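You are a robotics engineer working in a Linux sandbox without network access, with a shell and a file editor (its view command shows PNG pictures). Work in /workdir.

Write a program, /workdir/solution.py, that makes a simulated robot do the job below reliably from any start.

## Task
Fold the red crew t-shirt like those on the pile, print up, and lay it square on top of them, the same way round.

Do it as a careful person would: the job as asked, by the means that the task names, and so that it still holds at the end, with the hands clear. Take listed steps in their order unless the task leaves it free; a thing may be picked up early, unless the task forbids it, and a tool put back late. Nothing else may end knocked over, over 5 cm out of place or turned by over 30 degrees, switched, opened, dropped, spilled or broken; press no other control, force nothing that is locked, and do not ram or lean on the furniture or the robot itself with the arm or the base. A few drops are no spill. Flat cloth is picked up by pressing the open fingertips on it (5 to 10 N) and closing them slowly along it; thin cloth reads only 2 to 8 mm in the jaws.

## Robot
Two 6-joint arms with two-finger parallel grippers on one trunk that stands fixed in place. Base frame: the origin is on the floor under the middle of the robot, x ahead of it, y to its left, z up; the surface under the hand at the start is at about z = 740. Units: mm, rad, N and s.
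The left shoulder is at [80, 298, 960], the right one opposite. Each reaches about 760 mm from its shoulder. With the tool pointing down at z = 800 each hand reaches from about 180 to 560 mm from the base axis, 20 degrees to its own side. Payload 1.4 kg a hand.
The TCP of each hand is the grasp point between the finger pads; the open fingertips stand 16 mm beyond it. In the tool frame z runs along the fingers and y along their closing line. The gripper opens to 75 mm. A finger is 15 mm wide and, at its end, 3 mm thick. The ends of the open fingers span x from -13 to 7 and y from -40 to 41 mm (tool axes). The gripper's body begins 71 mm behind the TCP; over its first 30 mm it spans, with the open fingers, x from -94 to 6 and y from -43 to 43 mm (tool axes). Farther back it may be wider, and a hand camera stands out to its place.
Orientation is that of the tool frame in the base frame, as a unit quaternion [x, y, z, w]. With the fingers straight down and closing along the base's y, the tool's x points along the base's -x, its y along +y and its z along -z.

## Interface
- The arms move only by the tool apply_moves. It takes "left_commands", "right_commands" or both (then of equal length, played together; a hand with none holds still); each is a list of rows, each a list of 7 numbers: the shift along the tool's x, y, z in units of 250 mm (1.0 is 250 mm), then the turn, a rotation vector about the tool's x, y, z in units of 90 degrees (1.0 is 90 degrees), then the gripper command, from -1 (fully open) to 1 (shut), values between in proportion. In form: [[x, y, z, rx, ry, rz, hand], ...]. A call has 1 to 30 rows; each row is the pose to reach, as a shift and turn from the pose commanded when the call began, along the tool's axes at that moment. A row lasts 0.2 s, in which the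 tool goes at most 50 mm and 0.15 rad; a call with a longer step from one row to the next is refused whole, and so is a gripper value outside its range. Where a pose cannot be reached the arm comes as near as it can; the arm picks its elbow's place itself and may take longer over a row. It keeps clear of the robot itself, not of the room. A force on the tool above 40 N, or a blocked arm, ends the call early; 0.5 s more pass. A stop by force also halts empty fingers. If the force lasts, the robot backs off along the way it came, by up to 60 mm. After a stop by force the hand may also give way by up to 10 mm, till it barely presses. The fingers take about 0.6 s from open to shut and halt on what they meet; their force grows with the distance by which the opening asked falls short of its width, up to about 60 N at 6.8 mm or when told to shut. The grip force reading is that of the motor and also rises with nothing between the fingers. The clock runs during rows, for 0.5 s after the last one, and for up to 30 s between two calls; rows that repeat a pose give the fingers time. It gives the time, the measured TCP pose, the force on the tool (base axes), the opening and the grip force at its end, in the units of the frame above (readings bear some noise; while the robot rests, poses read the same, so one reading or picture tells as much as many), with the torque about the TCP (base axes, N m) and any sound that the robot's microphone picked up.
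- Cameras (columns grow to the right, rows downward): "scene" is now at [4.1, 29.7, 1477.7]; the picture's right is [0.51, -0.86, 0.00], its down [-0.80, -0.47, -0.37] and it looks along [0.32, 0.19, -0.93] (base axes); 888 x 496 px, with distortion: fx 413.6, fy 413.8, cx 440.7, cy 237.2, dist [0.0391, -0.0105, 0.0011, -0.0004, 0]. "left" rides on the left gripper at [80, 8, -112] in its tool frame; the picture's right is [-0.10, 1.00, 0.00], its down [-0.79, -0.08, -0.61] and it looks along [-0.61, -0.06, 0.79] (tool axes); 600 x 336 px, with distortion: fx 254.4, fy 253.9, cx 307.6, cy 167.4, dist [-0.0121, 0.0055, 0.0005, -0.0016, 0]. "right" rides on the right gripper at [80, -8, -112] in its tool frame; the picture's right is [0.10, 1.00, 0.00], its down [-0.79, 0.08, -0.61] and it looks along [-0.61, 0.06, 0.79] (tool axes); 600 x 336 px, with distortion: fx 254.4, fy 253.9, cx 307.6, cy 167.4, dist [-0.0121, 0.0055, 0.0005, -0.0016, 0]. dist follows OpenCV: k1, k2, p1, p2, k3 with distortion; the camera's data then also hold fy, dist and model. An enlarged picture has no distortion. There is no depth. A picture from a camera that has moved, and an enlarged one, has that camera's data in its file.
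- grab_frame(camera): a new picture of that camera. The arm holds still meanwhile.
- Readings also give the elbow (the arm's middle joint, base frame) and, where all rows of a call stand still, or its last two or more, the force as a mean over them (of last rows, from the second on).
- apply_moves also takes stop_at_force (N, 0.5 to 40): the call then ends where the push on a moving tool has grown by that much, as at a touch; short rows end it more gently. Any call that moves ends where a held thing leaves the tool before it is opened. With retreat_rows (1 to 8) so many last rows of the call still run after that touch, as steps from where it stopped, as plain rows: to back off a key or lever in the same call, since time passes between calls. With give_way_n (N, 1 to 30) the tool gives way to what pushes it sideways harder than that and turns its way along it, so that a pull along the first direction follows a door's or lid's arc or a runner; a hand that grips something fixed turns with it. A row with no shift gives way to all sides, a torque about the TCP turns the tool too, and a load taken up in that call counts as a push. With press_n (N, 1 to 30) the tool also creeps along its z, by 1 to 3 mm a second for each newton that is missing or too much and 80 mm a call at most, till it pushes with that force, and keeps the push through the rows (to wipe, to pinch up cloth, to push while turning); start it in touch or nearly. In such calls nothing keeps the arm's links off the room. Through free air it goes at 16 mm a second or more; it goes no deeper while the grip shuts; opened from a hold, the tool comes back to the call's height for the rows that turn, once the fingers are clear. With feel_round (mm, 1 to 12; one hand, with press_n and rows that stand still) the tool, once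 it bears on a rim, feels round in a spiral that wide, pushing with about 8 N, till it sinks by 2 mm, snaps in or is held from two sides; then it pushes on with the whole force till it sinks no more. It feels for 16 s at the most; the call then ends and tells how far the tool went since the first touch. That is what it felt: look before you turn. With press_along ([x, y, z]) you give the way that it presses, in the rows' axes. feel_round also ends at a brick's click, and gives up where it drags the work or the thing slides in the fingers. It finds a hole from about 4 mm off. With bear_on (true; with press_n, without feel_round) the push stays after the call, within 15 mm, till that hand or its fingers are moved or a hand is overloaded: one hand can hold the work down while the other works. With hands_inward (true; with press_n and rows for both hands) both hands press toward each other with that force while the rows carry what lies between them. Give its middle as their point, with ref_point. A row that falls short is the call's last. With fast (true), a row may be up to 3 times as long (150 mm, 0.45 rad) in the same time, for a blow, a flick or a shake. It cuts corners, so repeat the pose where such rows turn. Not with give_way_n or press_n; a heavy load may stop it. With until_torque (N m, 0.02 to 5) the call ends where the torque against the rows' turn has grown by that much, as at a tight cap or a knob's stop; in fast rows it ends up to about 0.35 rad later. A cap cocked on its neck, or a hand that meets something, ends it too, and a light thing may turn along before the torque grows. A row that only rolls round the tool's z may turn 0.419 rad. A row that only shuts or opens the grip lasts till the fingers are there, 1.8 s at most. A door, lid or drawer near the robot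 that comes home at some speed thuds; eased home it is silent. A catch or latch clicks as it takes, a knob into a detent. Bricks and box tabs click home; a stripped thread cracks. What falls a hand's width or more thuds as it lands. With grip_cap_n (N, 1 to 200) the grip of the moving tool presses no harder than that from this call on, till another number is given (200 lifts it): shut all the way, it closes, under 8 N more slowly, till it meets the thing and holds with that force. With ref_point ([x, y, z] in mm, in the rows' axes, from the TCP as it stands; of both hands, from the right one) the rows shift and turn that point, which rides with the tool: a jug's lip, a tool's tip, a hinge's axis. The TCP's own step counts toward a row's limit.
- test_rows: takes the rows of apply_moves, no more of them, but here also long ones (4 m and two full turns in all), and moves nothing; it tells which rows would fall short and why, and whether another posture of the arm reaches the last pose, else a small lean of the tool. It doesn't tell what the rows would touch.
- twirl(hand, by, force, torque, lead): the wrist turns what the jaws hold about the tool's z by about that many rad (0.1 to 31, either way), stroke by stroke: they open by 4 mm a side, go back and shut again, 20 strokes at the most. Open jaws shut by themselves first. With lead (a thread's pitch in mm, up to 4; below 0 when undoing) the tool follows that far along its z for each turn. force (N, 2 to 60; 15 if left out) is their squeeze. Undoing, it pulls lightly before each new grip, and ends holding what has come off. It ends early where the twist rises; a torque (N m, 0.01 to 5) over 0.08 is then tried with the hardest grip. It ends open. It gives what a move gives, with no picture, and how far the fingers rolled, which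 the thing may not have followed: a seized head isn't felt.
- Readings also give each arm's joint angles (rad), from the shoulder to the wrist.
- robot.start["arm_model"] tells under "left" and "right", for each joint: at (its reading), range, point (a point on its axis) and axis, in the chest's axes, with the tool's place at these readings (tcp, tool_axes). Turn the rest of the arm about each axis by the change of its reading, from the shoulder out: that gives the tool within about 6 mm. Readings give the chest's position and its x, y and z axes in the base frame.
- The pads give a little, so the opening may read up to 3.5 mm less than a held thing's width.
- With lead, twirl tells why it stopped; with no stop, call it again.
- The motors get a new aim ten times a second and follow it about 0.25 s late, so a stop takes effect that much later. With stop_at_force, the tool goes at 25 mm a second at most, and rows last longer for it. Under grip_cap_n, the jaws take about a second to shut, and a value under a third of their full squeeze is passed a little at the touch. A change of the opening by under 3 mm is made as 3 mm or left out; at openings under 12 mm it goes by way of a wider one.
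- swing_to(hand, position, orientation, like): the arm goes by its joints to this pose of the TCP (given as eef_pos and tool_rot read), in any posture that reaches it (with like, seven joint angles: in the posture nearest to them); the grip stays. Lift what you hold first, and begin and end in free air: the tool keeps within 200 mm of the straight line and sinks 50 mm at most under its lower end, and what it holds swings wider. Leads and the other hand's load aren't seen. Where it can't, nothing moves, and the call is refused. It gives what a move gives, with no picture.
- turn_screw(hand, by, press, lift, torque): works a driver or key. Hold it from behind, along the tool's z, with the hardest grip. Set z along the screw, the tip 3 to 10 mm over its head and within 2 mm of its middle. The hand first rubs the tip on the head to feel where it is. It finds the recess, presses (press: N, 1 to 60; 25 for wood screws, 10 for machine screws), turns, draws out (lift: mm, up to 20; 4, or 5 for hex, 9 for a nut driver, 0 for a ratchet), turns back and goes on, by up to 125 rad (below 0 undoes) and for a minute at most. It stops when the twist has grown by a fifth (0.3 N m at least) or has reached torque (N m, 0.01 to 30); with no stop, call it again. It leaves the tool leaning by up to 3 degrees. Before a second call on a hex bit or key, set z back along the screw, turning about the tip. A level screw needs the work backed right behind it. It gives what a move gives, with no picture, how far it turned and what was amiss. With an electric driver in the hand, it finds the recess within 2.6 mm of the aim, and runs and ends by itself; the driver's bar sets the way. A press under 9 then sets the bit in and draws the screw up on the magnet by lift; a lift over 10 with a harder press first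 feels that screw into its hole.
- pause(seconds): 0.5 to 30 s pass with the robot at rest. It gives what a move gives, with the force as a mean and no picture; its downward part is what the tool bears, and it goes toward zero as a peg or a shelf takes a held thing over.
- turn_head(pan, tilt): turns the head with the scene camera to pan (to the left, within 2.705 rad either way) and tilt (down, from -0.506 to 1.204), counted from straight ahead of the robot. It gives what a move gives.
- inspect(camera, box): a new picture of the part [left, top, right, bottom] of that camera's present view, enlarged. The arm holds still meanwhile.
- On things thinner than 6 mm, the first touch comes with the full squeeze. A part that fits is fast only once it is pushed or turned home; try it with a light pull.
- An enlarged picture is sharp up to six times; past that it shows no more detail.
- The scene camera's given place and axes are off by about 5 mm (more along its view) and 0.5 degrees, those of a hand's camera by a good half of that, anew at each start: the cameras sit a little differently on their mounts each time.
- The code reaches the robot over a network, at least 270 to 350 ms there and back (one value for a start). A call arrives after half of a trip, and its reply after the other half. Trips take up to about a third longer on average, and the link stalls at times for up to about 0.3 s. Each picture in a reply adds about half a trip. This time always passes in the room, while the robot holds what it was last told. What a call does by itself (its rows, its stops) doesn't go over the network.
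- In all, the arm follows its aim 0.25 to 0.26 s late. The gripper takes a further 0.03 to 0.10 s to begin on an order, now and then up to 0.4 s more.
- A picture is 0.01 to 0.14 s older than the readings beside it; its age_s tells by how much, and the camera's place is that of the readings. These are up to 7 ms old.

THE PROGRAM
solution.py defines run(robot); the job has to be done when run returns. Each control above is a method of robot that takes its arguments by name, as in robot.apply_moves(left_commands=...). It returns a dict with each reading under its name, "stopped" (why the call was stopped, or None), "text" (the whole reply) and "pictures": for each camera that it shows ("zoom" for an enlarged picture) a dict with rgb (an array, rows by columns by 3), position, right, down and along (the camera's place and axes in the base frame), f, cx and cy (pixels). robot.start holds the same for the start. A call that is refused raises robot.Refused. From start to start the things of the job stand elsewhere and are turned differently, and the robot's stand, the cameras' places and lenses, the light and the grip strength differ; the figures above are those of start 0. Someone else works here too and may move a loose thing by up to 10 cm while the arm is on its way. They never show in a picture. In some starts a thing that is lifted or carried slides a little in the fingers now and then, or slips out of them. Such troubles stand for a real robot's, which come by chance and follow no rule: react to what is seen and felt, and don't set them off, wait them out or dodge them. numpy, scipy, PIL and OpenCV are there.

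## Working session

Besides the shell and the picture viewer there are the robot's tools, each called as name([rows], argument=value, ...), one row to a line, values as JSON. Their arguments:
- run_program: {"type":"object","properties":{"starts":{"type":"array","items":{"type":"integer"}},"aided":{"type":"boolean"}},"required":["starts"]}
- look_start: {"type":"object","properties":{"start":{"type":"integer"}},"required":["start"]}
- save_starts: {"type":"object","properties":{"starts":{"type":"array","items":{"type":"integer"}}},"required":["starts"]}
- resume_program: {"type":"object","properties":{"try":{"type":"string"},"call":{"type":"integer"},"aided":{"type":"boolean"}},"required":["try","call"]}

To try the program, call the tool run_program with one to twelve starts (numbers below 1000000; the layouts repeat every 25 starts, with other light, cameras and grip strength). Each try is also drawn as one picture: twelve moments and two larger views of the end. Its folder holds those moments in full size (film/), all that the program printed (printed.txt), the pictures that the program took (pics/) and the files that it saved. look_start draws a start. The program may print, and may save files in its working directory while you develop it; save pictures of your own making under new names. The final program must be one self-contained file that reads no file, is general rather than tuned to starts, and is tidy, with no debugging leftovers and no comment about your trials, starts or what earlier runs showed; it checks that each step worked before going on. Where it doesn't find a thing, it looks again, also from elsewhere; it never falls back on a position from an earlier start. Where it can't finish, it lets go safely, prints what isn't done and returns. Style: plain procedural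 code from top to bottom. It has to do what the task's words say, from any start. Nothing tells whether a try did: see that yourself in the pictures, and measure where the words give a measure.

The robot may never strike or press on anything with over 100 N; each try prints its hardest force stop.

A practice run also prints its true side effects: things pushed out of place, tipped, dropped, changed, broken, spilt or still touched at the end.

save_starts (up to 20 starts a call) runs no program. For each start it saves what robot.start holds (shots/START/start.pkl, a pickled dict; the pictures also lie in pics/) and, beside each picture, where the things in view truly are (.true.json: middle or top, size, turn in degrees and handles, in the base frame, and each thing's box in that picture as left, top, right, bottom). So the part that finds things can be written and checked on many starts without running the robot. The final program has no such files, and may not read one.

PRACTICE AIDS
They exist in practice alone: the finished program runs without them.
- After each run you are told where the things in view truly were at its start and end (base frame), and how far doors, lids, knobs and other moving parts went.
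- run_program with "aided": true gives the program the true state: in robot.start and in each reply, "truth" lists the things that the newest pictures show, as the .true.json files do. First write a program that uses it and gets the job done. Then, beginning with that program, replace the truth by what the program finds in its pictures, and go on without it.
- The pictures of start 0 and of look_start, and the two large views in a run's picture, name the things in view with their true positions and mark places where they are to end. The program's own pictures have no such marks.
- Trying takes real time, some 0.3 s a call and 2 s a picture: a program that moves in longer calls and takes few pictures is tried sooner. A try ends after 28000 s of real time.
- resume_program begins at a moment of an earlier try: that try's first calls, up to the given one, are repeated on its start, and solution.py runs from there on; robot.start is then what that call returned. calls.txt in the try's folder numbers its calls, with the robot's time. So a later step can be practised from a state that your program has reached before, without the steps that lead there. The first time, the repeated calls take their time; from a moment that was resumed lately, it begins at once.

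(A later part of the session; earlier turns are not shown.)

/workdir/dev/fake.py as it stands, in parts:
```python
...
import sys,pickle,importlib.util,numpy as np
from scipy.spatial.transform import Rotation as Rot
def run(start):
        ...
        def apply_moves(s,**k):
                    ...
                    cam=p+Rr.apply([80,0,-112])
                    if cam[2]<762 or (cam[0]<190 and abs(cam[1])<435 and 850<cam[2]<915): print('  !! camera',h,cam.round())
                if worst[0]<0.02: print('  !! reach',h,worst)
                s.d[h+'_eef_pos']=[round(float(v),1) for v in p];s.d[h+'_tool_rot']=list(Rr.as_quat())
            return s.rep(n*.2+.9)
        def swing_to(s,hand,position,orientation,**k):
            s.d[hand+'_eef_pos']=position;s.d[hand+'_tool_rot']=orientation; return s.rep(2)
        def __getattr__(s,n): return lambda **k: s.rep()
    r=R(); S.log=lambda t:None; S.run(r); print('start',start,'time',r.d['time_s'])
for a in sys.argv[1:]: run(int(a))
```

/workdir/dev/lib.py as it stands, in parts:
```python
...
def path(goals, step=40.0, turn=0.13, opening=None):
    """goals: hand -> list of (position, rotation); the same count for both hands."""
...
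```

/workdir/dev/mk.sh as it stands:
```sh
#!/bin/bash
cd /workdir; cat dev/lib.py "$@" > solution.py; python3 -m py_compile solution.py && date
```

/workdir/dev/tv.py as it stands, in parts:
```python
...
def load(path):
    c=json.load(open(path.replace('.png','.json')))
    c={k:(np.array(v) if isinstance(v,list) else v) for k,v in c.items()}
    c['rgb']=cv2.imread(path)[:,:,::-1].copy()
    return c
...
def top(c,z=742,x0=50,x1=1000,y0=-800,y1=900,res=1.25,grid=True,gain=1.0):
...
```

View /tmp/b.png

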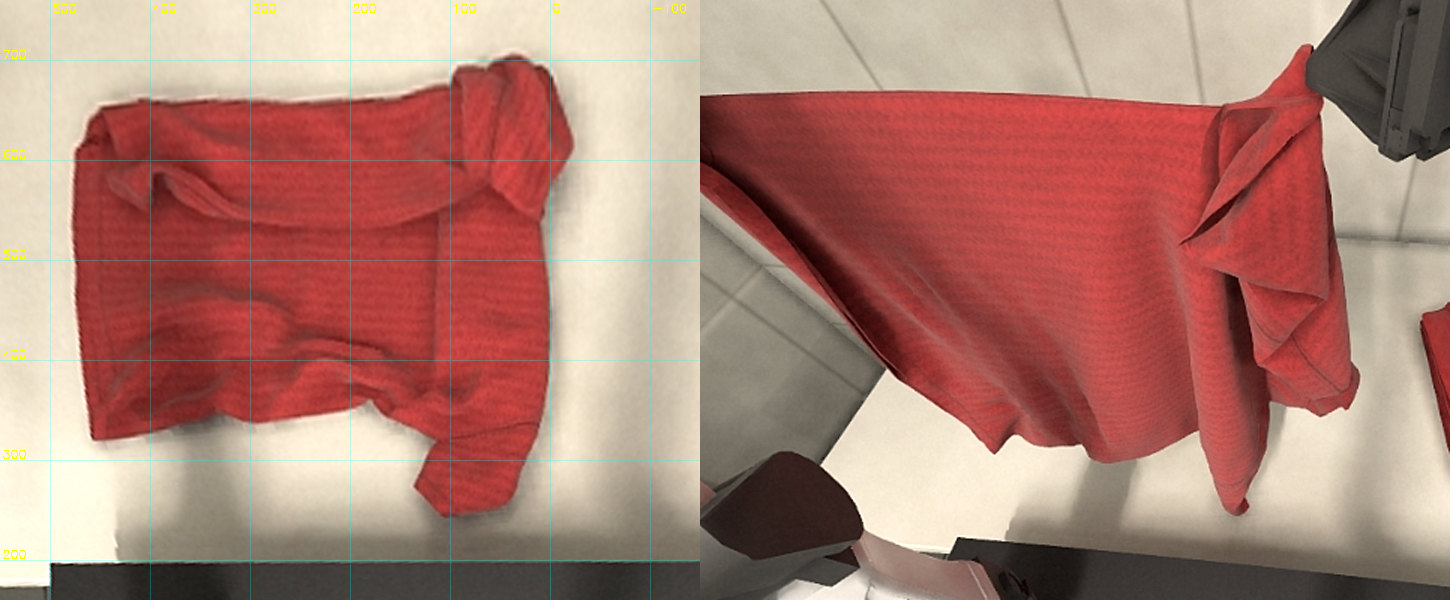

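```bash
cd /workdir; python3 -c "
import sys; sys.path.insert(0,'dev')
from tv import *
ims=[]
for f,p in (('005_start25/pics/005_left',(375,-86)),('005_start75/pics/004_right',(375,-86)),('003_start0/pics/006_right',(375,-86)),('002_start0/pics/006_zoom',(375,-86)),('005_start0/pics/005_right',(236,265)),('005_start75/pics/003_left',(236,265)),('005_start75/pics/000_left',(236,265)),('002_start0/pics/006_zoom',(236,265))):
    a=top(load('runs/'+f+'.png'),z=743,x0=p[0]-100,x1=p[0]+140,y0=p[1]-100,y1=p[1]+140,res=.65,gain=1.6)
    cv2.circle(a,(215,215),3,(0,255,0),-1); ims.append(a)
cv2.imwrite('/tmp/b.png',np.vstack([np.hstack(ims[:4]),np.hstack(ims[4:])]))
"
```

```text
(no output)
```

View /tmp/b.png

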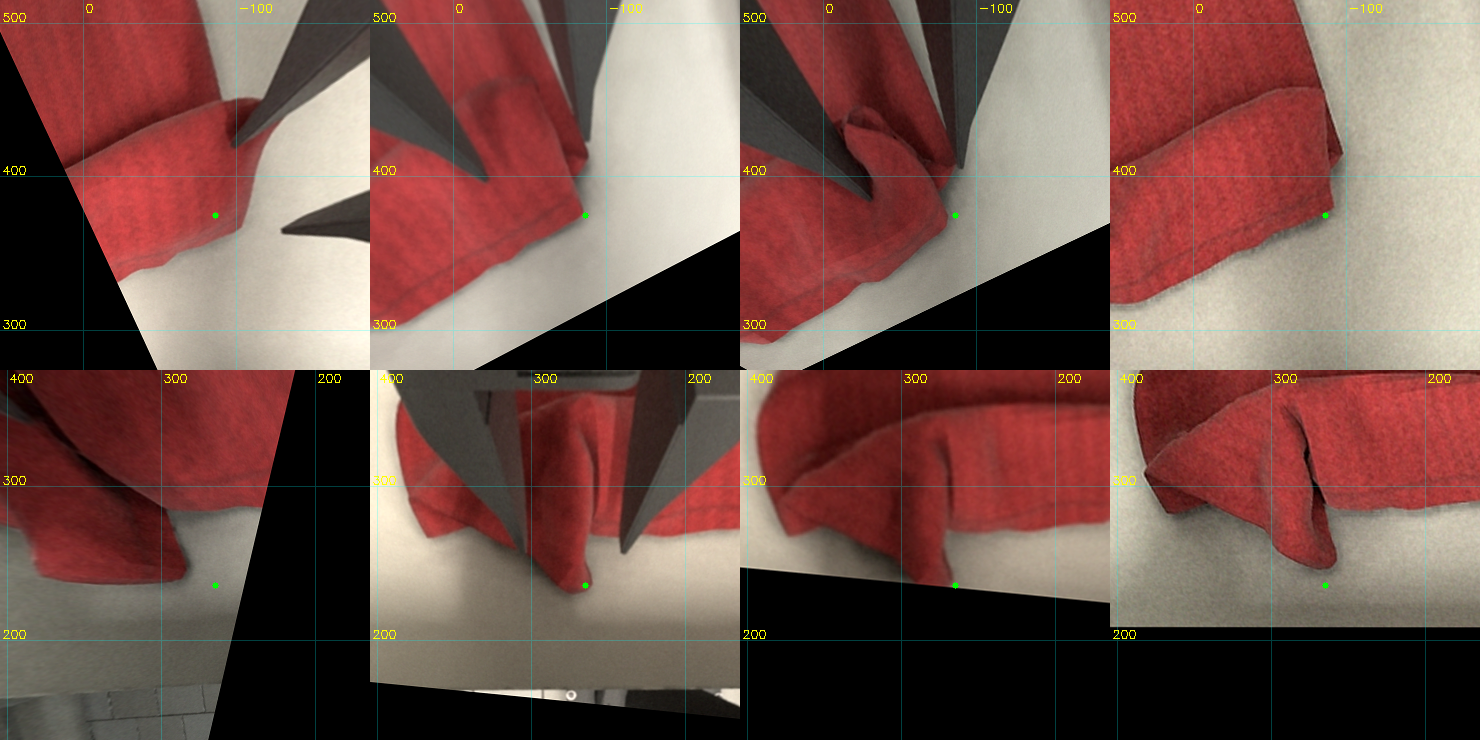

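```bash
cd /workdir; cp dev/lib.py dev/lib0.py; cat > dev/lib.py <<'EOF'
import cv2
import numpy as np
from scipy import ndimage
from scipy.spatial.transform import Rotation as Rot

HANDS = ("left", "right")
SIDE = {"left": 1.0, "right": -1.0}
DOWN = np.diag([-1.0, 1.0, -1.0])
TABLE = 740.0
PILE_TOP = 779.0
CELL = 2.0
GRID = np.stack(np.meshgrid(np.arange(960.0, 100.0, -CELL), np.arange(820.0, -820.0, -CELL), indexing="ij"), -1)

now = {}
aim = {}
grip = {}


# ---------------------------------------------------------------- geometry

def unit(v):
    return np.asarray(v, float) / max(np.linalg.norm(v), 1e-9)


def at(xy, z):
    return np.array([xy[0], xy[1], z], float)


def left_of(v):
    return np.array([-v[1], v[0]])


def angle_of(v):
    return float(np.degrees(np.arctan2(v[1], v[0])))


def heading(degrees):
    return np.array([np.cos(np.radians(degrees)), np.sin(np.radians(degrees))])


def wrap(degrees):
    return (degrees + 180.0) % 360.0 - 180.0


def from_shoulder(hand, p):
    return np.array([p[0] - 60.0, p[1] - 300.0 * SIDE[hand]])


def joints(hand, p, R):
    w = p - 166.2 * R[:, 2] - 44.0 * R[:, 0] - [60.0, 300.0 * SIDE[hand], 960.0]
    out = unit([w[0], w[1], 0.0])
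    across = np.array([-out[1], out[0], 0.0])
    pitch = np.arctan2(-R[2, 2], R[:, 2] @ out)
    r, h = w @ out - 74.0 * np.cos(pitch) - 20.0, w[2] + 74.0 * np.sin(pitch)
    d = np.hypot(r, h)
    if d > 513.0:
        return None, (513.0 - d) / 100.0
    elbow = np.arccos(np.clip((264.0 ** 2 + 252.2 ** 2 - d * d) / (2 * 264.0 * 252.2), -1, 1))
    q2 = np.arctan2(r, h) - np.arccos(np.clip((264.0 ** 2 + d * d - 252.2 ** 2) / (2 * 264.0 * d), -1, 1))
    q4 = pitch - (q2 - elbow + np.pi / 2) - 0.240
    q5 = np.arcsin(np.clip(R[:, 2] @ across, -1, 1))
    x0 = -np.sin(pitch) * out - [0, 0, np.cos(pitch)]
    q6 = np.arctan2(np.cross(x0, R[:, 0]) @ R[:, 2], x0 @ R[:, 0])
    q = np.array([np.arctan2(out[1], out[0]), q2, elbow + 0.0975, q4, q5, q6])
    room = min(2.059 - q2, q2 + 1.536, (513.0 - d) / 100.0, q[2] - 0.3, 1.536 - abs(q4), 1.536 - abs(q5), 2.059 - abs(q6))
    for offset, radius in (((80, 0, -112), 26), ((-44, 0, -135), 36), ((0, 45, -90), 10), ((0, -45, -90), 10)):
        part = p + R @ offset
        room = min(room, max(part[0] - 160 - radius, abs(part[1]) - 420 - radius, part[2] - 900 - radius) / 100.0)
    return q, room


def tool(hand, p, yaw, lean, level):
    """Tool axes for fingers turned by yaw and leaning away from the shoulder; level keeps both tips at one height."""
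    bearing = angle_of(from_shoulder(hand, p))
    yaw = bearing + np.clip(yaw - bearing, -112.0, 112.0)
    way = yaw if level else bearing
    return Rot.from_euler("ZYZ", [way, -lean, yaw - way], degrees=True).as_matrix() @ DOWN


def pose(hand, p, yaw):
    """The most upright carrying pose that the arm reaches at p, and the room that it leaves."""
    best = None
    for lean in sorted(range(-30, 150, 2), key=abs):
        R = tool(hand, p, yaw, lean, False)
        room = joints(hand, p, R)[1]
        if best is None or room > best[1]:
            best = R, room
        if room > 0.07:
            break
    return best


def pinch_pose(hand, xy, yaw, surface):
    """Tool axes and yaw for a pinch at xy, as near to the given yaw as the arm's reach allows; None if out of reach."""
    bearing = angle_of(from_shoulder(hand, xy))
    options = []
    for turn in range(0, 61, 6):
        turned = yaw + np.clip(bearing - yaw, -turn, turn)
        options += [(turn + 0.6 * abs(lean), turned, lean, True) for lean in range(-26, 43, 2)]
        options += [(turn + 2.0 * abs(lean), turned, lean, False) for lean in range(-4, 9, 2)]
    for _, turned, lean, level in sorted(options):
        R = tool(hand, xy, turned, lean, level)
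        if joints(hand, at(xy, surface + 5), R)[1] > 0.05 and joints(hand, at(xy, surface + 75), R)[1] > 0.02:
            return R, turned
    return None


# ---------------------------------------------------------------- moving

def note(reply):
    now.update(reply)


def measured(hand):
    return np.array(now[hand + "_eef_pos"], float), Rot.from_quat(now[hand + "_tool_rot"]).as_matrix()


def send(robot, rows, **options):
    """rows: hand -> list of (position, rotation, opening)."""
    count = len(next(iter(rows.values())))
    for first in range(0, count, 30):
        args = {}
        for hand, steps in rows.items():
            p0, R0 = aim[hand]
            part = steps[first:first + 30]
            args[hand + "_commands"] = [
                [*(R0.T @ (p - p0) / 250.0), *(Rot.from_matrix(R0.T @ R).as_rotvec() / (np.pi / 2)),
                 float(np.clip(1.0 - g / 37.5, -1, 1))] for p, R, g in part]
            aim[hand], grip[hand] = part[-1][:2], part[-1][2]
        reply = robot.apply_moves(**args, **options)
        note(reply)
        log_extra(reply)
        for hand in rows:
            if reply["stopped"] or any(key.startswith(hand + " hand") for key in reply):
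                aim[hand] = measured(hand)
        if reply["stopped"]:
            return False
    return True


def move(robot, goals, step=45.0, opening=None, **options):
    """goals: hand -> list of (position, rotation); the same count for both hands."""
    rows = {hand: [] for hand in goals}
    last = {hand: aim[hand] for hand in goals}
    for k in range(len(next(iter(goals.values())))):
        turns = {h: Rot.from_matrix(last[h][1].T @ goals[h][k][1]).as_rotvec() for h in goals}
        n = int(np.ceil(max(max(np.linalg.norm(goals[h][k][0] - last[h][0]) / step, np.linalg.norm(turns[h]) / 0.145, 1e-3) for h in goals)))
        for h in goals:
            for i in range(1, n + 1):
                rows[h].append((last[h][0] + (goals[h][k][0] - last[h][0]) * i / n,
                                last[h][1] @ Rot.from_rotvec(turns[h] * i / n).as_matrix(),
                                grip[h] if opening is None else opening))
            last[h] = goals[h][k]
    return send(robot, rows, **options)


def carry(robot, ways, step=40.0, opening=None, end=None):
    """Moves the hands together through their way points (x, y, z, yaw), leaning the tools only as far as needed."""
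    tracks = {}
    for hand, way in ways.items():
        way = np.array([[*aim[hand][0], yaw_of(hand)], *way], float)
        fine = np.concatenate([np.linspace(a, b, 5)[1:] for a, b in zip(way, way[1:])])
        turns = [aim[hand][1]] + [pose(hand, w[:3], w[3])[0] for w in fine]
        if end:
            turns[-1] = end[hand]
        tracks[hand] = np.vstack([aim[hand][0], fine[:, :3]]), Rot.from_matrix(turns)
    cost = np.max([np.maximum(np.linalg.norm(np.diff(p, axis=0), axis=1) / step, (R[:-1].inv() * R[1:]).magnitude() / 0.145)
                   for p, R in tracks.values()], axis=0)
    clock = np.concatenate([[0.0], np.cumsum(cost + 1e-6)])
    ticks = np.linspace(0.0, clock[-1], int(np.ceil(clock[-1])) + 1)[1:]
    rows = {}
    for hand, (p, R) in tracks.items():
        places = np.stack([np.interp(ticks, clock, column) for column in p.T], 1)
        rows[hand] = [(place, turn, grip[hand] if opening is None else opening) for place, turn in zip(places, Slerp(clock, R)(ticks).as_matrix())]
    done = send(robot, rows)
    log('carry')
    return done


def yaw_of(hand):
    p, R = aim[hand]
    upright = Rot.align_vectors([[0.0, 0.0, -1.0]], [R[:, 2]])[0].as_matrix() @ R
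    bearing = angle_of(from_shoulder(hand, p))
    return bearing + wrap(angle_of(-upright[:2, 0]) - bearing)


def park(robot, hands=HANDS):
    ways = {}
    for hand in hands:
        p, s = aim[hand][0], SIDE[hand]
        if np.linalg.norm(p - [120, s * 560, 1000]) > 30:
            ways[hand] = [(max(p[0], 280), p[1], max(p[2], 900), yaw_of(hand)), (330, s * max(420, s * p[1]), 980, s * 30), (120, s * 560, 1000, s * 60)]
    if ways:
        carry(robot, ways, step=49)
    for hand in hands:
        aim[hand] = measured(hand)


def pinch(robot, spots, opening=36.0, surface=TABLE):
    """spots: hand -> (xy, yaw)"""
    poses = {h: pinch_pose(h, *spots[h], surface) for h in spots}
    say('pinch', {h: (spots[h][0].round(), round(spots[h][1]), poses[h] and (round(poses[h][1]), round(np.degrees(np.arccos(-poses[h][0][2, 2] * .999999))))) for h in spots})
    if any(p is None for p in poses.values()):
        raise Failed("a place to pinch is out of reach")
    carry(robot, {h: [(max(xy[0], 280), xy[1], surface + 150, poses[h][1])] for h, (xy, _) in spots.items()}, step=49, opening=opening)
    move(robot, {h: [(at(xy, surface + 75), poses[h][0])] for h, (xy, _) in spots.items()})
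    log('hover')
    for h in spots: snap(robot, h)
    rows = {}
    for h, (xy, _) in spots.items():
        out = from_shoulder(h, xy)
        stretch = (np.linalg.norm(out) / 620.0) ** 2
        touch = surface + 18.0 + 6.0 * stretch
        rows[h] = [(at(xy - unit(out) * 0.4 * stretch * max(-dz, 0), touch + dz), poses[h][0], opening) for dz in (35, 20, 10, 4, -2, -9, -16)]
        rows[h] += [(*rows[h][-1][:2], opening * share) for share in P['close']]
    send(robot, rows)
    log('closed')


def let_go(robot, hands, opening=30.0):
    send(robot, {h: [(*aim[h], opening)] for h in hands})
    move(robot, {h: [(aim[h][0] - 40 * aim[h][1][:, 2] + [0, 0, 20], aim[h][1])] for h in hands}, step=25)
    log('released')


# ---------------------------------------------------------------- seeing

def project(picture, points):
    d = points - picture["position"]
    depth = np.maximum(d @ picture["along"], 1.0)
    x, y = d @ picture["right"] / depth, d @ picture["down"] / depth
    if "dist" in picture:
        k1, k2, p1, p2, k3 = picture["dist"]
        r2 = np.minimum(x * x + y * y, 3.0)
        gain = 1 + k1 * r2 + k2 * r2 ** 2 + k3 * r2 ** 3
        x, y = x * gain + 2 * p1 * x * y + p2 * (r2 + 2 * x * x), y * gain + p1 * (r2 + 2 * y * y) + 2 * p2 * x * y
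    return np.stack([picture["cx"] + picture["f"] * x, picture["cy"] + picture.get("fy", picture["f"]) * y], -1)


def from_above(picture, z):
    pixels = project(picture, np.dstack([GRID, np.full(GRID.shape[:2], z)])).astype(np.float32)
    return cv2.remap(picture["rgb"], pixels[..., 0], pixels[..., 1], cv2.INTER_LINEAR).astype(np.float32)


def disc(radius):
    size = 2 * int(round(radius / CELL)) + 1
    return cv2.getStructuringElement(cv2.MORPH_ELLIPSE, (size, size))


def morph(mask, operation, radius):
    return cv2.morphologyEx(mask.astype(np.uint8), operation, disc(radius)) > 0


def colours(view):
    """Masks of the cloth and of the white and the yellow of its print."""
    r, g, b = np.moveaxis(cv2.GaussianBlur(view, (0, 0), 0.7) + 4.0, -1, 0)
    red = (r > 1.45 * g) & (r > 1.3 * b)
    cloth = morph(ndimage.binary_fill_holes(morph(red, cv2.MORPH_CLOSE, 4)), cv2.MORPH_OPEN, 4)
    if not cloth.any():
        return cloth, cloth, cloth
    ink = morph(cloth, cv2.MORPH_ERODE, 6) & (g > 0.58 * r) & (g > 1.9 * np.median(g[cloth]))
    return cloth, ink & (b > 0.68 * g), ink & (b < 0.58 * g)


def blobs(mask, least_area):
    labels, count = ndimage.label(mask)
    found = [labels == i + 1 for i in range(count)]
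    return sorted((m for m in found if m.sum() * CELL ** 2 >= least_area), key=lambda m: -m.sum())


def prints(white, yellow):
    """For each print in view, the middle of its round emblem and the direction towards the collar."""
    found = []
    for word in blobs(morph(yellow, cv2.MORPH_CLOSE, 8), 500):
        foot = GRID[word].mean(0)
        ink = GRID[white] - foot
        ink = ink[np.linalg.norm(ink, axis=1) < 145]
        if len(ink) < 200:
            continue
        up = unit(ink.mean(0))
        turns = angle_of(up) + np.arange(-25, 25.1, 0.5)
        sharpness = [np.square(ndimage.gaussian_filter1d(np.histogram(ink @ heading(t), 300, (-150, 150))[0].astype(float), 2)).sum() for t in turns]
        up = heading(turns[np.argmax(ndimage.gaussian_filter1d(sharpness, 3))])
        emblem = ink[ink @ up > 52]
        across = np.mean(np.percentile(emblem @ left_of(up), [3, 97])) if len(emblem) > 60 else 0.0
        found.append((foot + 90.0 * up + across * left_of(up), up))
    return found


def covered(mask, points):
    cells = np.round((GRID[0, 0] - points) / CELL).astype(int)
    inside = ((cells >= 0) & (cells < mask.shape)).all(-1)
    cells = np.clip(cells, 0, np.array(mask.shape) - 1)
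    return mask[cells[..., 0], cells[..., 1]] & inside


def run_length(mask, start, way):
    """How far the mask reaches from start in the given direction."""
    steps = np.arange(0.0, 900.0)
    lines = start + steps[None, :, None] * way + np.arange(-8, 9, 4)[:, None, None] * left_of(way)
    return float(np.median(np.argmin(covered(mask, lines), axis=1)))


def photo(robot, low=(150, -800), high=(900, 780)):
    """An enlarged head picture of that part of the table."""
    corners = np.array([[x, y, TABLE] for x in (low[0], high[0]) for y in (low[1], high[1])], float)
    pixels = project(now["head"], corners)
    size = now["head"]["rgb"].shape[1::-1]
    box = [*np.clip(pixels.min(0), 0, size), *np.clip(pixels.max(0), 0, size)]
    reply = robot.inspect(camera="scene", box=[int(v) for v in box])
    log_truth(reply)
    return reply["pictures"]["zoom"]


def find_pile(picture):
    """Middle of the pile's top face and the direction to its collar."""
    cloth, white, yellow = colours(from_above(picture, PILE_TOP))
    best = None
    for emblem, up in prints(white, yellow):
        heights = np.arange(-110.0, 111.0, 10.0)
        right = np.array([run_length(cloth, emblem + h * up, -left_of(up)) for h in heights])
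        slope, reach = np.polyfit(heights, right, 1)
        misfit = abs(reach - 137) + 3 * np.std(right - slope * heights) + 100 * abs(slope)
        if best is None or misfit < best[0]:
            along = unit(up - slope * left_of(up))
            far = np.mean([run_length(cloth, emblem + s * left_of(along), along) for s in (-110, 110)])
            best = misfit, emblem, along, reach, far, up
    say('pile', best)
    return None if best is None or best[0] > 45 else (best[1], best[2])


def rectangle(middle, up, half_length, half_width):
    return (np.abs((GRID - middle) @ up) <= half_length) & (np.abs((GRID - middle) @ left_of(up)) <= half_width)


def find_shirt(picture, pile):
    """The loose shirt's outline mask, and its print if that shows."""
    cloth, white, yellow = colours(from_above(picture, TABLE + 4))
    eye = picture["position"]
    corners = np.array([pile[0] + a * 192 * pile[1] + b * 150 * left_of(pile[1]) for a in (-1, 1) for b in (-1, 1)])
    shadow = eye[:2] + (corners - eye[:2]) * (eye[2] - TABLE) / (eye[2] - PILE_TOP)
    hidden = np.zeros(cloth.shape, np.uint8)
    cells = np.round((GRID[0, 0] - np.vstack([corners, shadow])) / CELL).astype(np.int32)[:, ::-1]
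    cv2.fillConvexPoly(hidden, cv2.convexHull(cells), 1)
    pieces = blobs(morph(cloth & (hidden == 0), cv2.MORPH_OPEN, 8), 20000)
    if not pieces:
        raise Failed("the shirt is not in view")
    shirt = morph(pieces[0], cv2.MORPH_DILATE, 8) & cloth & (hidden == 0)
    found = prints(white & shirt, yellow & shirt)
    return shirt, found[0] if found else None


class Failed(Exception):
    pass
EOF
sed -i 's/from scipy.spatial.transform import Rotation as Rot$/from scipy.spatial.transform import Rotation as Rot, Slerp/' dev/lib.py
cat > dev/dbg.py <<'EOF'

import time
T0 = time.time()
P = {'close': (0.0,)}
def say(*a):
    with np.printoptions(precision=2, suppress=True):
        open('log.txt', 'a').write(' '.join(str(x) for x in a).replace('array', '').replace('np.float64', '') + '\n')
def log(tag):
    f = lambda v: '(' + ','.join(f'{x:.0f}' for x in v) + ')'
    say(f"[{now['time_s']:.0f}s/{time.time()-T0:.0f}] {tag}", *[f"| {h[0]} {f(now[h+'_eef_pos'])} e{f(measured(h)[0]-aim[h][0])} F{f(now[h+'_force'])} w{now[h+'_gripper_width']} g{now[h+'_gripper_force']:.0f}" for h in HANDS])
def log_extra(reply):
    extra = [k for k in reply if not k.startswith(('left_', 'right_', 'chest', 'head', 'time_s', 'text', 'stopped', 'pictures', 'truth', 'stops so')) and 'joints allow' not in k]
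    if extra or reply['stopped']: say('   EXTRA', reply['stopped'], {k: reply[k] for k in extra})
def log_truth(reply):
    for t in reply.get('truth') or []:
        if t['name'].startswith('red'): say('   truth', str({k: v for k, v in t.items() if k not in ('name', 'box', 'corners')}).replace('.0', '').replace("'", ''))
def snap(robot, camera='scene'):
    r = robot.grab_frame(camera=camera)
    if camera == 'scene': log_truth(r)
EOF
cat > dev/t_vis.py <<'EOF'
import sys; sys.path.insert(0,'/workdir/dev')
from tv import load
exec(open('/workdir/dev/lib.py').read()); exec(open('/workdir/dev/dbg.py').read())
say=print
ims=[]
for f in sys.argv[1:]:
    pic=load(f); pile=find_pile(pic); m,pr=find_shirt(pic,pile); print(f,pile[0],angle_of(pile[1]),pr and (pr[0],angle_of(pr[1])))
    v=from_above(pic,744); c,w,y=colours(v); v=np.clip(v*1.3,0,255).astype(np.uint8); v[w]=(255,255,255); v[y]=(255,255,0); v[m&~morph(m,cv2.MORPH_ERODE,2)]=(0,255,0)
    ims.append(v[:,:,::-1])
if len(ims)%2: ims.append(ims[0]*0)
cv2.imwrite('/tmp/a.png',np.vstack([np.hstack(ims[i:i+2]) for i in range(0,len(ims),2)]))
EOF
python3 dev/t_vis.py runs/002_start0/pics/005_scene.png runs/003_start0/pics/030_scene.png runs/005_start75/pics/018_scene.png runs/005_start25/pics/028_scene.png
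```

```text
pile (np.float64(5.8397387013124025), array([ 529.14893167, -343.68596325]), array([0.98955873, 0.14413021]), np.float64(137.17391304347825), np.float64(168.0), array([0.98553058, 0.16949772]))
runs/002_start0/pics/005_scene.png [ 529.14893167 -343.68596325] 8.286914550403145 (array([605.49382478, 187.60987631]), 8.847935359131425)
pile (np.float64(5.571860833369596), array([ 528.88812622, -343.76433894]), array([0.98955191, 0.14417703]), np.float64(137.17391304347828), np.float64(168.5), array([0.98638027, 0.16448091]))
runs/003_start0/pics/030_scene.png [ 528.88812622 -343.76433894] 8.289625943262966 (array([590.16629348, 125.29688535]), -10.907166497267976)
pile (np.float64(5.1178741485167984), array([ 521.52437777, -344.78756157]), array([0.99091349, 0.1345008 ]), np.float64(137.1304347826087), np.float64(166.5), array([0.98819899, 0.15317554]))
runs/005_start75/pics/018_scene.png [ 521.52437777 -344.78756157] 7.729754550333578 (array([662.48545481, 169.0633193 ]), 2.4408239510010072)
pile (np.float64(5.8218673112642545), array([ 527.31352053, -342.77688186]), array([0.98957144, 0.14404292]), np.float64(137.08695652173913), np.float64(165.5), array([0.9858782 , 0.16746393]))
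runs/005_start25/pics/028_scene.png [ 527.31352053 -342.77688186] 8.28186052610626 None
```

View /tmp/a.png

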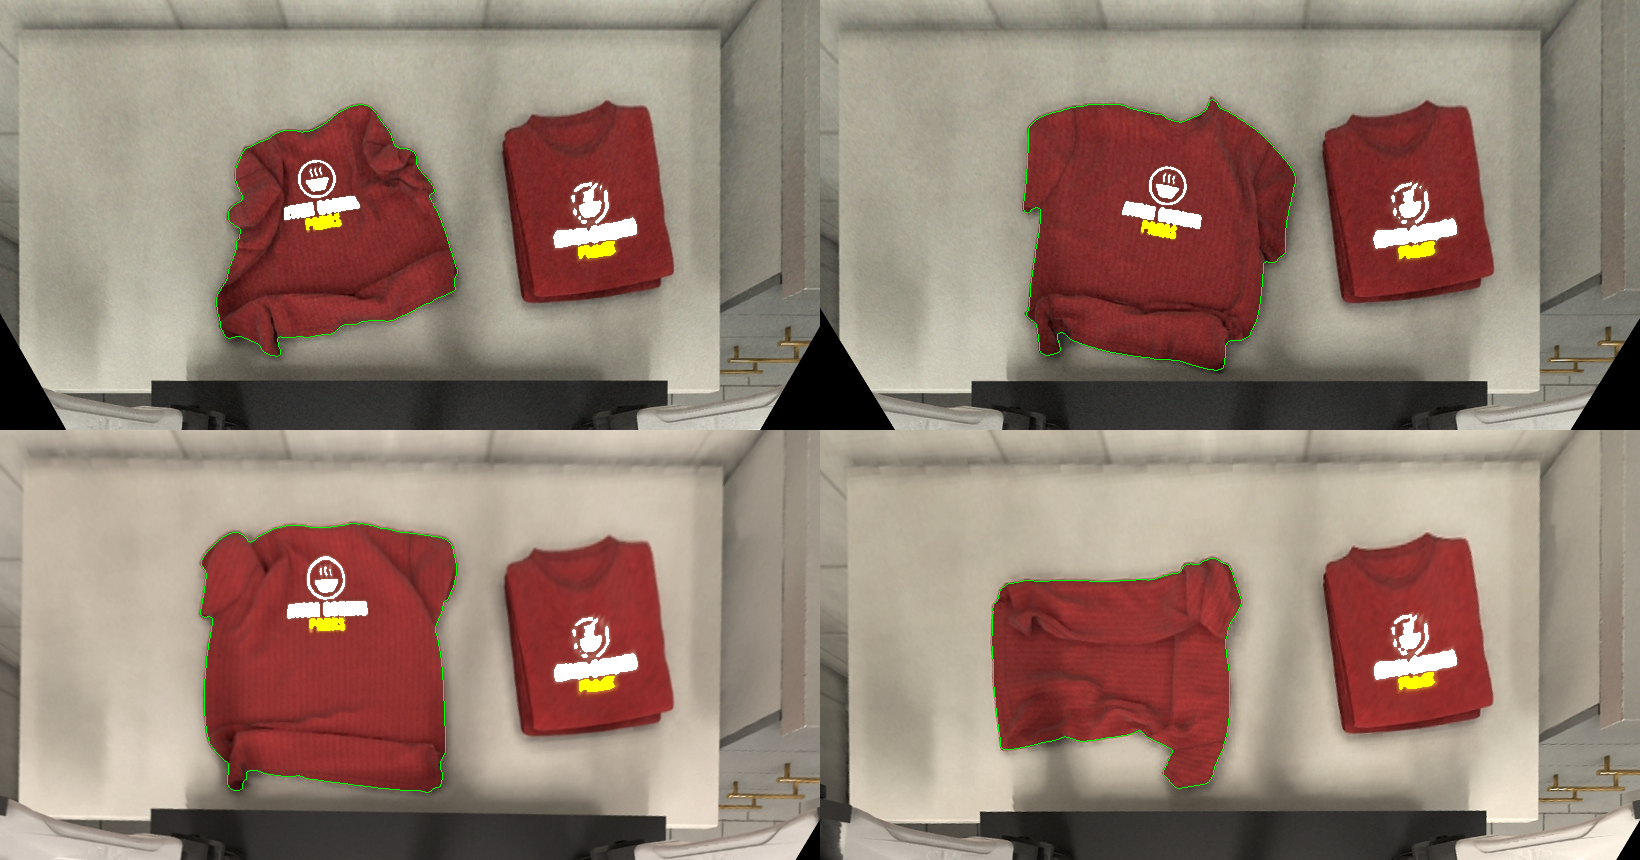

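```bash
cd /workdir; cat > dev/e3.py <<'EOF'

HALF = 140.0

def pile_edge(pile):
    return max((pile[0] + a * 190 * pile[1] + 150 * left_of(pile[1]))[1] for a in (-1, 1))

def shake_top(robot, pile, shirt, mark):
    emblem, up = mark
    points = GRID[morph(shirt, cv2.MORPH_OPEN, 10)]
    spots, local = {}, {}
    for h in HANDS:
        out = SIDE[h] * left_of(up)
        corner = points[np.argmax(points @ (out - 0.5 * up))]
        inner = corner + 28 * up - 60 * out
        spot = inner + (run_length(shirt, inner, out) - 20) * out
        spots[h] = spot, angle_of(up)
        local[h] = (spot - emblem) @ up, (spot - emblem) @ left_of(up)
    pinch(robot, spots, opening=56)
    middle = max(pile_edge(pile) + 300, 0)
    drop = 185 - np.mean([local[h][0] for h in HANDS])
    ways = {}
    for h in HANDS:
        y = middle + local[h][1] - np.mean([local[k][1] for k in HANDS]) - SIDE[h] * 8
        more = 185 - local[h][0] - drop
        z = TABLE + more
        far = 700 - 0.5 * max(middle - 60, 0)
        ways[h] = [(aim[h][0][0] + 30, aim[h][0][1], TABLE + 120, 0), (560, y, z + drop - 60, 0), (far - 40, y, z + drop + 70, 0), (far, y, z + drop + 50, 0)]
        ways[h] += [(far - 20, y, z + drop - 10, 0), (far - 170, y, z + drop - 90, 0), (290, y, z + max(drop - 300, 90), 0), (670 - drop - more + 20, y, TABLE + 35, 0)]
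    carry(robot, {h: w[:4] for h, w in ways.items()})
    snap(robot)
    carry(robot, {h: w[4:] for h, w in ways.items()})
    let_go(robot, HANDS)
    park(robot)

def hang_by_shoulders(robot, pile, shirt, mark):
    emblem, up = mark
    spots = {}
    for h in HANDS:
        chest = emblem + SIDE[h] * HALF * left_of(up)
        top = run_length(shirt, chest, up)
        say('shoulder', h, top)
        spots[h] = chest + (top - 22) * up, angle_of(up)
    pinch(robot, spots)
    middle = max(pile_edge(pile) + 300, 30)
    ways = {}
    for h in HANDS:
        y = middle + SIDE[h] * (HALF - 8)
        ways[h] = [(aim[h][0][0] - 30, aim[h][0][1], TABLE + 130, 0), (450, y, 1200, 0), (360, y, 1470, 0), (290, y, 1470, 0), (320, y, 1400, 0), (480, y, 1290, 0), (660, y, 1130, 0)]
    carry(robot, {h: w[:4] for h, w in ways.items()})
    snap(robot)
    carry(robot, {h: w[4:] for h, w in ways.items()})
    snap(robot)
    let_go(robot, ['left'])
    park(robot, ['left'])

def first_side(robot, pile, shirt):
    points = GRID[morph(shirt, cv2.MORPH_OPEN, 6)]
    corner = points[np.argmax(points @ [-1, -0.7])]
    hem = np.array([[corner[0] + 110 - run_length(shirt, corner + [110, d], np.array([-1.0, 0])), corner[1] + d] for d in (50, 88, 130)])
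    say('hem', corner, hem.ravel())
    pinch(robot, {'left': (hem[1] + [20, 0], 15)})
    y = pile_edge(pile) + 90
    span = P['span']
    r, l = aim['right'][0], aim['left'][0]
    z = TABLE
    carry(robot, {'right': [(r[0], r[1], r[2], 0), (600, y, 1250, -45), (620, y, 1290, -85), (670, y, 1260, -90)],
                  'left': [(l[0] + 20, l[1] + 40, z + 130, 10), (420, y + span - 200, 1100, -30), (620, y + span, 1290, -75), (670, y + span, 1260, -75)]})
    snap(robot)
    way = lambda y, yaw: [(640, y, z + 440, yaw), (430, y, z + 215, yaw), (245, y, z + 28, yaw)]
    carry(robot, {'right': way(y, -90), 'left': way(y + span, -75)})
    ease(robot)
    let_go(robot, HANDS)
    park(robot)

def ease(robot):
    move(robot, {h: [(at(measured(h)[0], aim[h][0][2]), aim[h][1])] for h in HANDS})

def second_side(robot, pile, shirt, mark):
    emblem, up = mark
    far = left_of(up)
    chest = emblem + HALF * far
    top = run_length(shirt, chest, up)
    length = run_length(shirt, emblem, -up)
    low = emblem - (length - 50) * up
    low = low + (2 * HALF - run_length(shirt, low, -far)) * far
    hem = low - (run_length(shirt, low, -up) - 20) * up
    say('second', 'top', top, 'length', length, 'near', run_length(shirt, emblem, -far), 'hem flap', run_length(shirt, low, far))
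    pinch(robot, {'right': (chest + (top - 20) * up, angle_of(-up)), 'left': (hem, angle_of(-up))})
    start = {h: aim[h] for h in HANDS}
    ways = {h: [(*(aim[h][0][:2] - back * far), TABLE + high, yaw_of(h)) for back, high in ((20, 70), (150, 200), (235, 255), (225, 200), (150, 145), (0, 30))] for h in HANDS}
    carry(robot, {h: w[:3] for h, w in ways.items()}, step=35)
    snap(robot)
    carry(robot, {h: w[3:] for h, w in ways.items()}, step=35)
    let_go(robot, HANDS)
    park(robot)

def onto_pile(robot, pile, shirt, mark):
    emblem, up = mark
    far = left_of(up)
    waist = emblem - 172 * up
    a, b = run_length(shirt, waist, far), run_length(shirt, waist, -far)
    say('waist', a, b)
    pinch(robot, {'left': (waist + (a - 16) * far, angle_of(up) + 45), 'right': (waist - (b - 16) * far, angle_of(up) + 62)}, opening=44)
    middle, along = pile
    corner = middle - 165 * along + (HALF - 14) * left_of(along)
    for turn in range(0, 60, 2):
        way = heading(angle_of(along) + turn)
        if pose('left', at(corner + 330 * way, PILE_TOP + 375), 30)[1] > 0.03:
            break
    say('turn', turn)
    width = a + b - 32
    ways = {}
    for h in HANDS:
        end = corner - (h == 'right') * width * left_of(way)
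        p, yaw = aim[h][0], yaw_of(h)
        mid = np.array([430, 80]) + SIDE[h] * width / 2 * heading(45)
        ways[h] = [(p[0], p[1], TABLE + 200, yaw), (p[0], p[1], TABLE + 400, yaw), (*mid, TABLE + 440, yaw + 45), (*(np.array([480, -60]) + SIDE[h] * width / 2 * heading(90)), TABLE + 440, yaw + 90), (*(end + 330 * way), PILE_TOP + 385, yaw + 90),
                   (*(end + 325 * way), PILE_TOP + 345, yaw + 90), (*end, PILE_TOP + 35, yaw + 90)]
    carry(robot, {h: w[:2] for h, w in ways.items()}, step=30)
    snap(robot)
    carry(robot, {h: w[2:5] for h, w in ways.items()}, step=30)
    snap(robot)
    carry(robot, {h: w[5:] for h, w in ways.items()}, step=30)
    let_go(robot, HANDS)
    park(robot)

def run(robot):
    note(robot.start)
    for h in HANDS:
        aim[h], grip[h] = measured(h), 75.0
    v = int(robot.start['pictures']['scene']['f'] * 10)
    P['close'] = (0.0,) if v % 2 else (0.5, 0.0)
    P['span'] = 640
    say(P)
    park(robot)
    robot.turn_head(pan=0.0, tilt=1.0)
    now['head'] = robot.grab_frame(camera='scene')['pictures']['scene']
    try:
        picture = photo(robot)
        pile = find_pile(picture)
        shake_top(robot, pile, *find_shirt(picture, pile))
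        hang_by_shoulders(robot, pile, *find_shirt(photo(robot), pile))
        first_side(robot, pile, find_shirt(photo(robot), pile)[0])
        second_side(robot, pile, *find_shirt(photo(robot), pile))
        onto_pile(robot, pile, *find_shirt(photo(robot), pile))
        photo(robot)
    except Exception as e:
        import traceback; say(traceback.format_exc()); print(repr(e))
EOF
cat > dev/t_kin.py <<'EOF'
import sys,os; os.chdir('/tmp'); sys.argv=sys.argv[:1]
src=open('/workdir/dev/fake.py').read().replace("S.run(r)","test(S,r)")
exec(src)
def test(S,r):
    S.say=print; S.log_extra=lambda r:None
    S.note(r.start)
    for h in S.HANDS: S.aim[h],S.grip[h]=S.measured(h),75.
    import json
    th=json.load(open(f'/workdir/shots/{N}/pics/000_scene.true.json'))['things']
    pile=(np.array(th[1]['centre'][:2])-[7,0],S.heading(th[1]['yaw']+90))
    c=np.array(th[0]['centre'][:2]); up=S.unit(np.array(th[0]['neck'][:2])-c)
    S.park(r); e=S.pile_edge(pile); X=np.array([1.,0]); Y=np.array([0,-1.])
    S.shake_top(r,pile,S.rectangle(c+30*up,up,180,230),(c+125*up,up)); m=max(e+300,0)
    S.hang_by_shoulders(r,pile,S.rectangle(np.array([450,m]),X,200,230),(np.array([485,m]),X))
    S.first_side(r,pile,S.rectangle(np.array([500,m]),X,200,230))
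    S.second_side(r,pile,S.rectangle(np.array([430,e+410]),Y,340,185),(np.array([385,e+235]),Y))
    S.onto_pile(r,pile,S.rectangle(np.array([385,e+410]),Y,340,140),(np.array([385,e+235]),Y))
for N in (0,10,18,6): run(N)
EOF
dev/mk.sh dev/dbg.py dev/e3.py; time python3 dev/t_kin.py
```

```text
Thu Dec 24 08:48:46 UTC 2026
pinch {'left': (array([333., 344.]), 10, (10, 0)), 'right': (array([399., -73.]), 10, (10, 0))}
shoulder left 166.0
shoulder right 166.0
pinch {'left': (array([629., 281.]), 0, (0, 22)), 'right': (array([629.,   1.]), 0, (6, 42))}
hem [302. -86.] [298. -36. 298.   2. 298.  44.]
pinch {'left': (array([318.,   2.]), 15, (15, 0))}Traceback (most recent call last):
  File "/workdir/dev/t_kin.py", line 18, in <module>
    for N in (0,10,18,6): run(N)
                          ~~~^^^
  File "<string>", line 34, in run
  File "/workdir/dev/t_kin.py", line 15, in test
    S.first_side(r,pile,S.rectangle(np.array([500,m]),X,200,230))
    ~~~~~~~~~~~~^^^^^^^^^^^^^^^^^^^^^^^^^^^^^^^^^^^^^^^^^^^^^^^^^
  File "/workdir/solution.py", line 436, in first_side
    span = P['span']
           ~^^^^^^^^
KeyError: 'span'

real	0m0.523s
user	0m0.673s
sys	0m0.040s
```

```bash
cd /workdir; sed -i "s/^P = {'close': (0.0,)}/P = {'close': (0.0,), 'span': 640}/" dev/dbg.py; sed -i "s/(670 - drop - more + 20, y/(max(650 - drop - more + 20, 215), y/; s/middle = max(pile_edge(pile) + 300, 0)/middle = max(pile_edge(pile) + 270, 0)/" dev/e3.py; dev/mk.sh dev/dbg.py dev/e3.py; time python3 dev/t_kin.py | grep -v -E "^(shoulder|hem|waist|second)"
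```

```text
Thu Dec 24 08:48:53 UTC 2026
pinch {'left': (array([333., 344.]), 10, (10, 0)), 'right': (array([399., -73.]), 10, (10, 0))}
pinch {'left': (array([629., 281.]), 0, (0, 22)), 'right': (array([629.,   1.]), 0, (6, 42))}
pinch {'left': (array([318.,   2.]), 15, (15, 0))}
pinch {'right': (array([525., -69.]), 90, (90, 10)), 'left': (array([525., 572.]), 90, (90, 20))}
pinch {'left': (array([510., 248.]), -45, (-45, 0)), 'right': (array([261., 248.]), -28, None)}Traceback (most recent call last):
  File "/workdir/dev/t_kin.py", line 18, in <module>
    for N in (0,10,18,6): run(N)
                          ~~~^^^
  File "<string>", line 34, in run
  File "/workdir/dev/t_kin.py", line 17, in test
    S.onto_pile(r,pile,S.rectangle(np.array([385,e+410]),Y,340,140),(np.array([385,e+235]),Y))
    ~~~~~~~~~~~^^^^^^^^^^^^^^^^^^^^^^^^^^^^^^^^^^^^^^^^^^^^^^^^^^^^^^^^^^^^^^^^^^^^^^^^^^^^^^^
  File "/workdir/solution.py", line 476, in onto_pile
    pinch(robot, {'left': (waist + (a - 16) * far, angle_of(up) + 45), 'right': (waist - (b - 16) * far, angle_of(up) + 62)}, opening=44)
    ~~~~~^^^^^^^^^^^^^^^^^^^^^^^^^^^^^^^^^^^^^^^^^^^^^^^^^^^^^^^^^^^^^^^^^^^^^^^^^^^^^^^^^^^^^^^^^^^^^^^^^^^^^^^^^^^^^^^^^^^^^^^^^^^^^^^^
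  File "/workdir/solution.py", line 204, in pinch
    raise Failed("a place to pinch is out of reach")
s.Failed: a place to pinch is out of reach

real	0m0.714s
user	0m0.867s
sys	0m0.044s
```

```bash
cd /workdir; sed -i "s/for turn in range(0, 61, 6)/for turn in range(0, 121, 6)/" dev/lib.py; sed -i "s/y = pile_edge(pile) + 90/y = pile_edge(pile) + 55/" dev/e3.py; dev/mk.sh dev/dbg.py dev/e3.py; time python3 dev/t_kin.py | grep -v -E "^(shoulder|hem|waist|second)" | sed 's/array//g; s/np.float64//g'
```

```text
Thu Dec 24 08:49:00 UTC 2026
pinch {'left': (([333., 344.]), 10, (10, 0)), 'right': (([399., -73.]), 10, (10, 0))}
pinch {'left': (([629., 281.]), 0, (0, 22)), 'right': (([629.,   1.]), 0, (6, 42))}
pinch {'left': (([318.,   2.]), 15, (15, 0))}
pinch {'right': (([525., -69.]), 90, (90, 10)), 'left': (([525., 572.]), 90, (90, 20))}
pinch {'left': (([510., 248.]), -45, (-45, 0)), 'right': (([261., 248.]), -28, (56, 26))}
turn 10
start 0 time 137.29999999999998
pinch {'left': (([364., 344.]), 0, (0, 0)), 'right': (([362., -77.]), 0, (0, 0))}
pinch {'left': (([629., 293.]), 0, (0, 22)), 'right': (([629.,  13.]), 0, (12, 42))}
pinch {'left': (([318.,  14.]), 15, (15, 0))}
pinch {'right': (([525., -57.]), 90, (90, 14)), 'left': (([525., 584.]), 90, (90, 22))}
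pinch {'left': (([510., 260.]), -45, (-45, 0)), 'right': (([261., 260.]), -28, (56, 28))}
turn 0
  !! reach left ((-0.0207012044906196), ([ 257., -216.,  874.]), None)
start 10 time 137.1
pinch {'left': (([302., 206.]), 6, (6, 0)), 'right': (([ 342., -213.]), 6, (6, 0))}
pinch {'left': (([629., 140.]), 0, (0, 28)), 'right': (([ 629., -140.]), 0, (0, 28))}
pinch {'left': (([ 318., -140.]), 15, (15, 2))}
pinch {'right': (([ 525., -249.]), 90, (90, 0)), 'left': (([525., 392.]), 90, (90, 0))}
pinch {'left': (([510.,  69.]), -45, (-45, 8)), 'right': (([261.,  69.]), -28, (-28, 2))}
turn 30
start 18 time 135.5
pinch {'left': (([293., 270.]), 2, (2, 0)), 'right': (([ 305., -150.]), 2, (2, 0))}
pinch {'left': (([629., 160.]), 0, (0, 26)), 'right': (([ 629., -120.]), 0, (0, 30))}
pinch {'left': (([ 318., -120.]), 15, (15, 0))}
pinch {'right': (([ 525., -191.]), 90, (90, 0)), 'left': (([525., 450.]), 90, (90, 0))}
pinch {'left': (([510., 127.]), -45, (-45, 2)), 'right': (([261., 127.]), -28, (-28, 2))}
turn 8
  !! camera left [ 137. -224.  910.]
  !! camera left [ 129. -217.  889.]
  !! camera left [ 121. -212.  866.]
  !! reach left ((-0.8309807818381334), ([ 201., -305.,  821.]), ([-1.25868361,  1.78857112,  2.4766844 , -1.70716329, -0.07193632,
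       -2.00237621]))
  !! reach left ((-0.013385357198609426), ([ 194., -306.,  814.]), None)
  !! reach left ((-0.9486386590894496), ([ 187., -274.,  810.]), ([-1.26529258,  1.93116062,  2.60796348, -1.86165693, -0.0711657 ,
       -2.00658432]))
  !! camera left [  99. -184.  859.]
  !! camera left [ 102. -191.  875.]
  !! camera left [ 106. -200.  891.]
  !! camera left [ 110. -210.  905.]
  !! reach left ((-0.9424574386456746), ([ 189., -274.,  812.]), ([-1.25893428,  1.74310273,  2.27142372, -1.86644736, -0.08298649,
       -1.99803303]))
start 6 time 140.6
real	0m2.298s
user	0m2.429s
sys	0m0.056s
```

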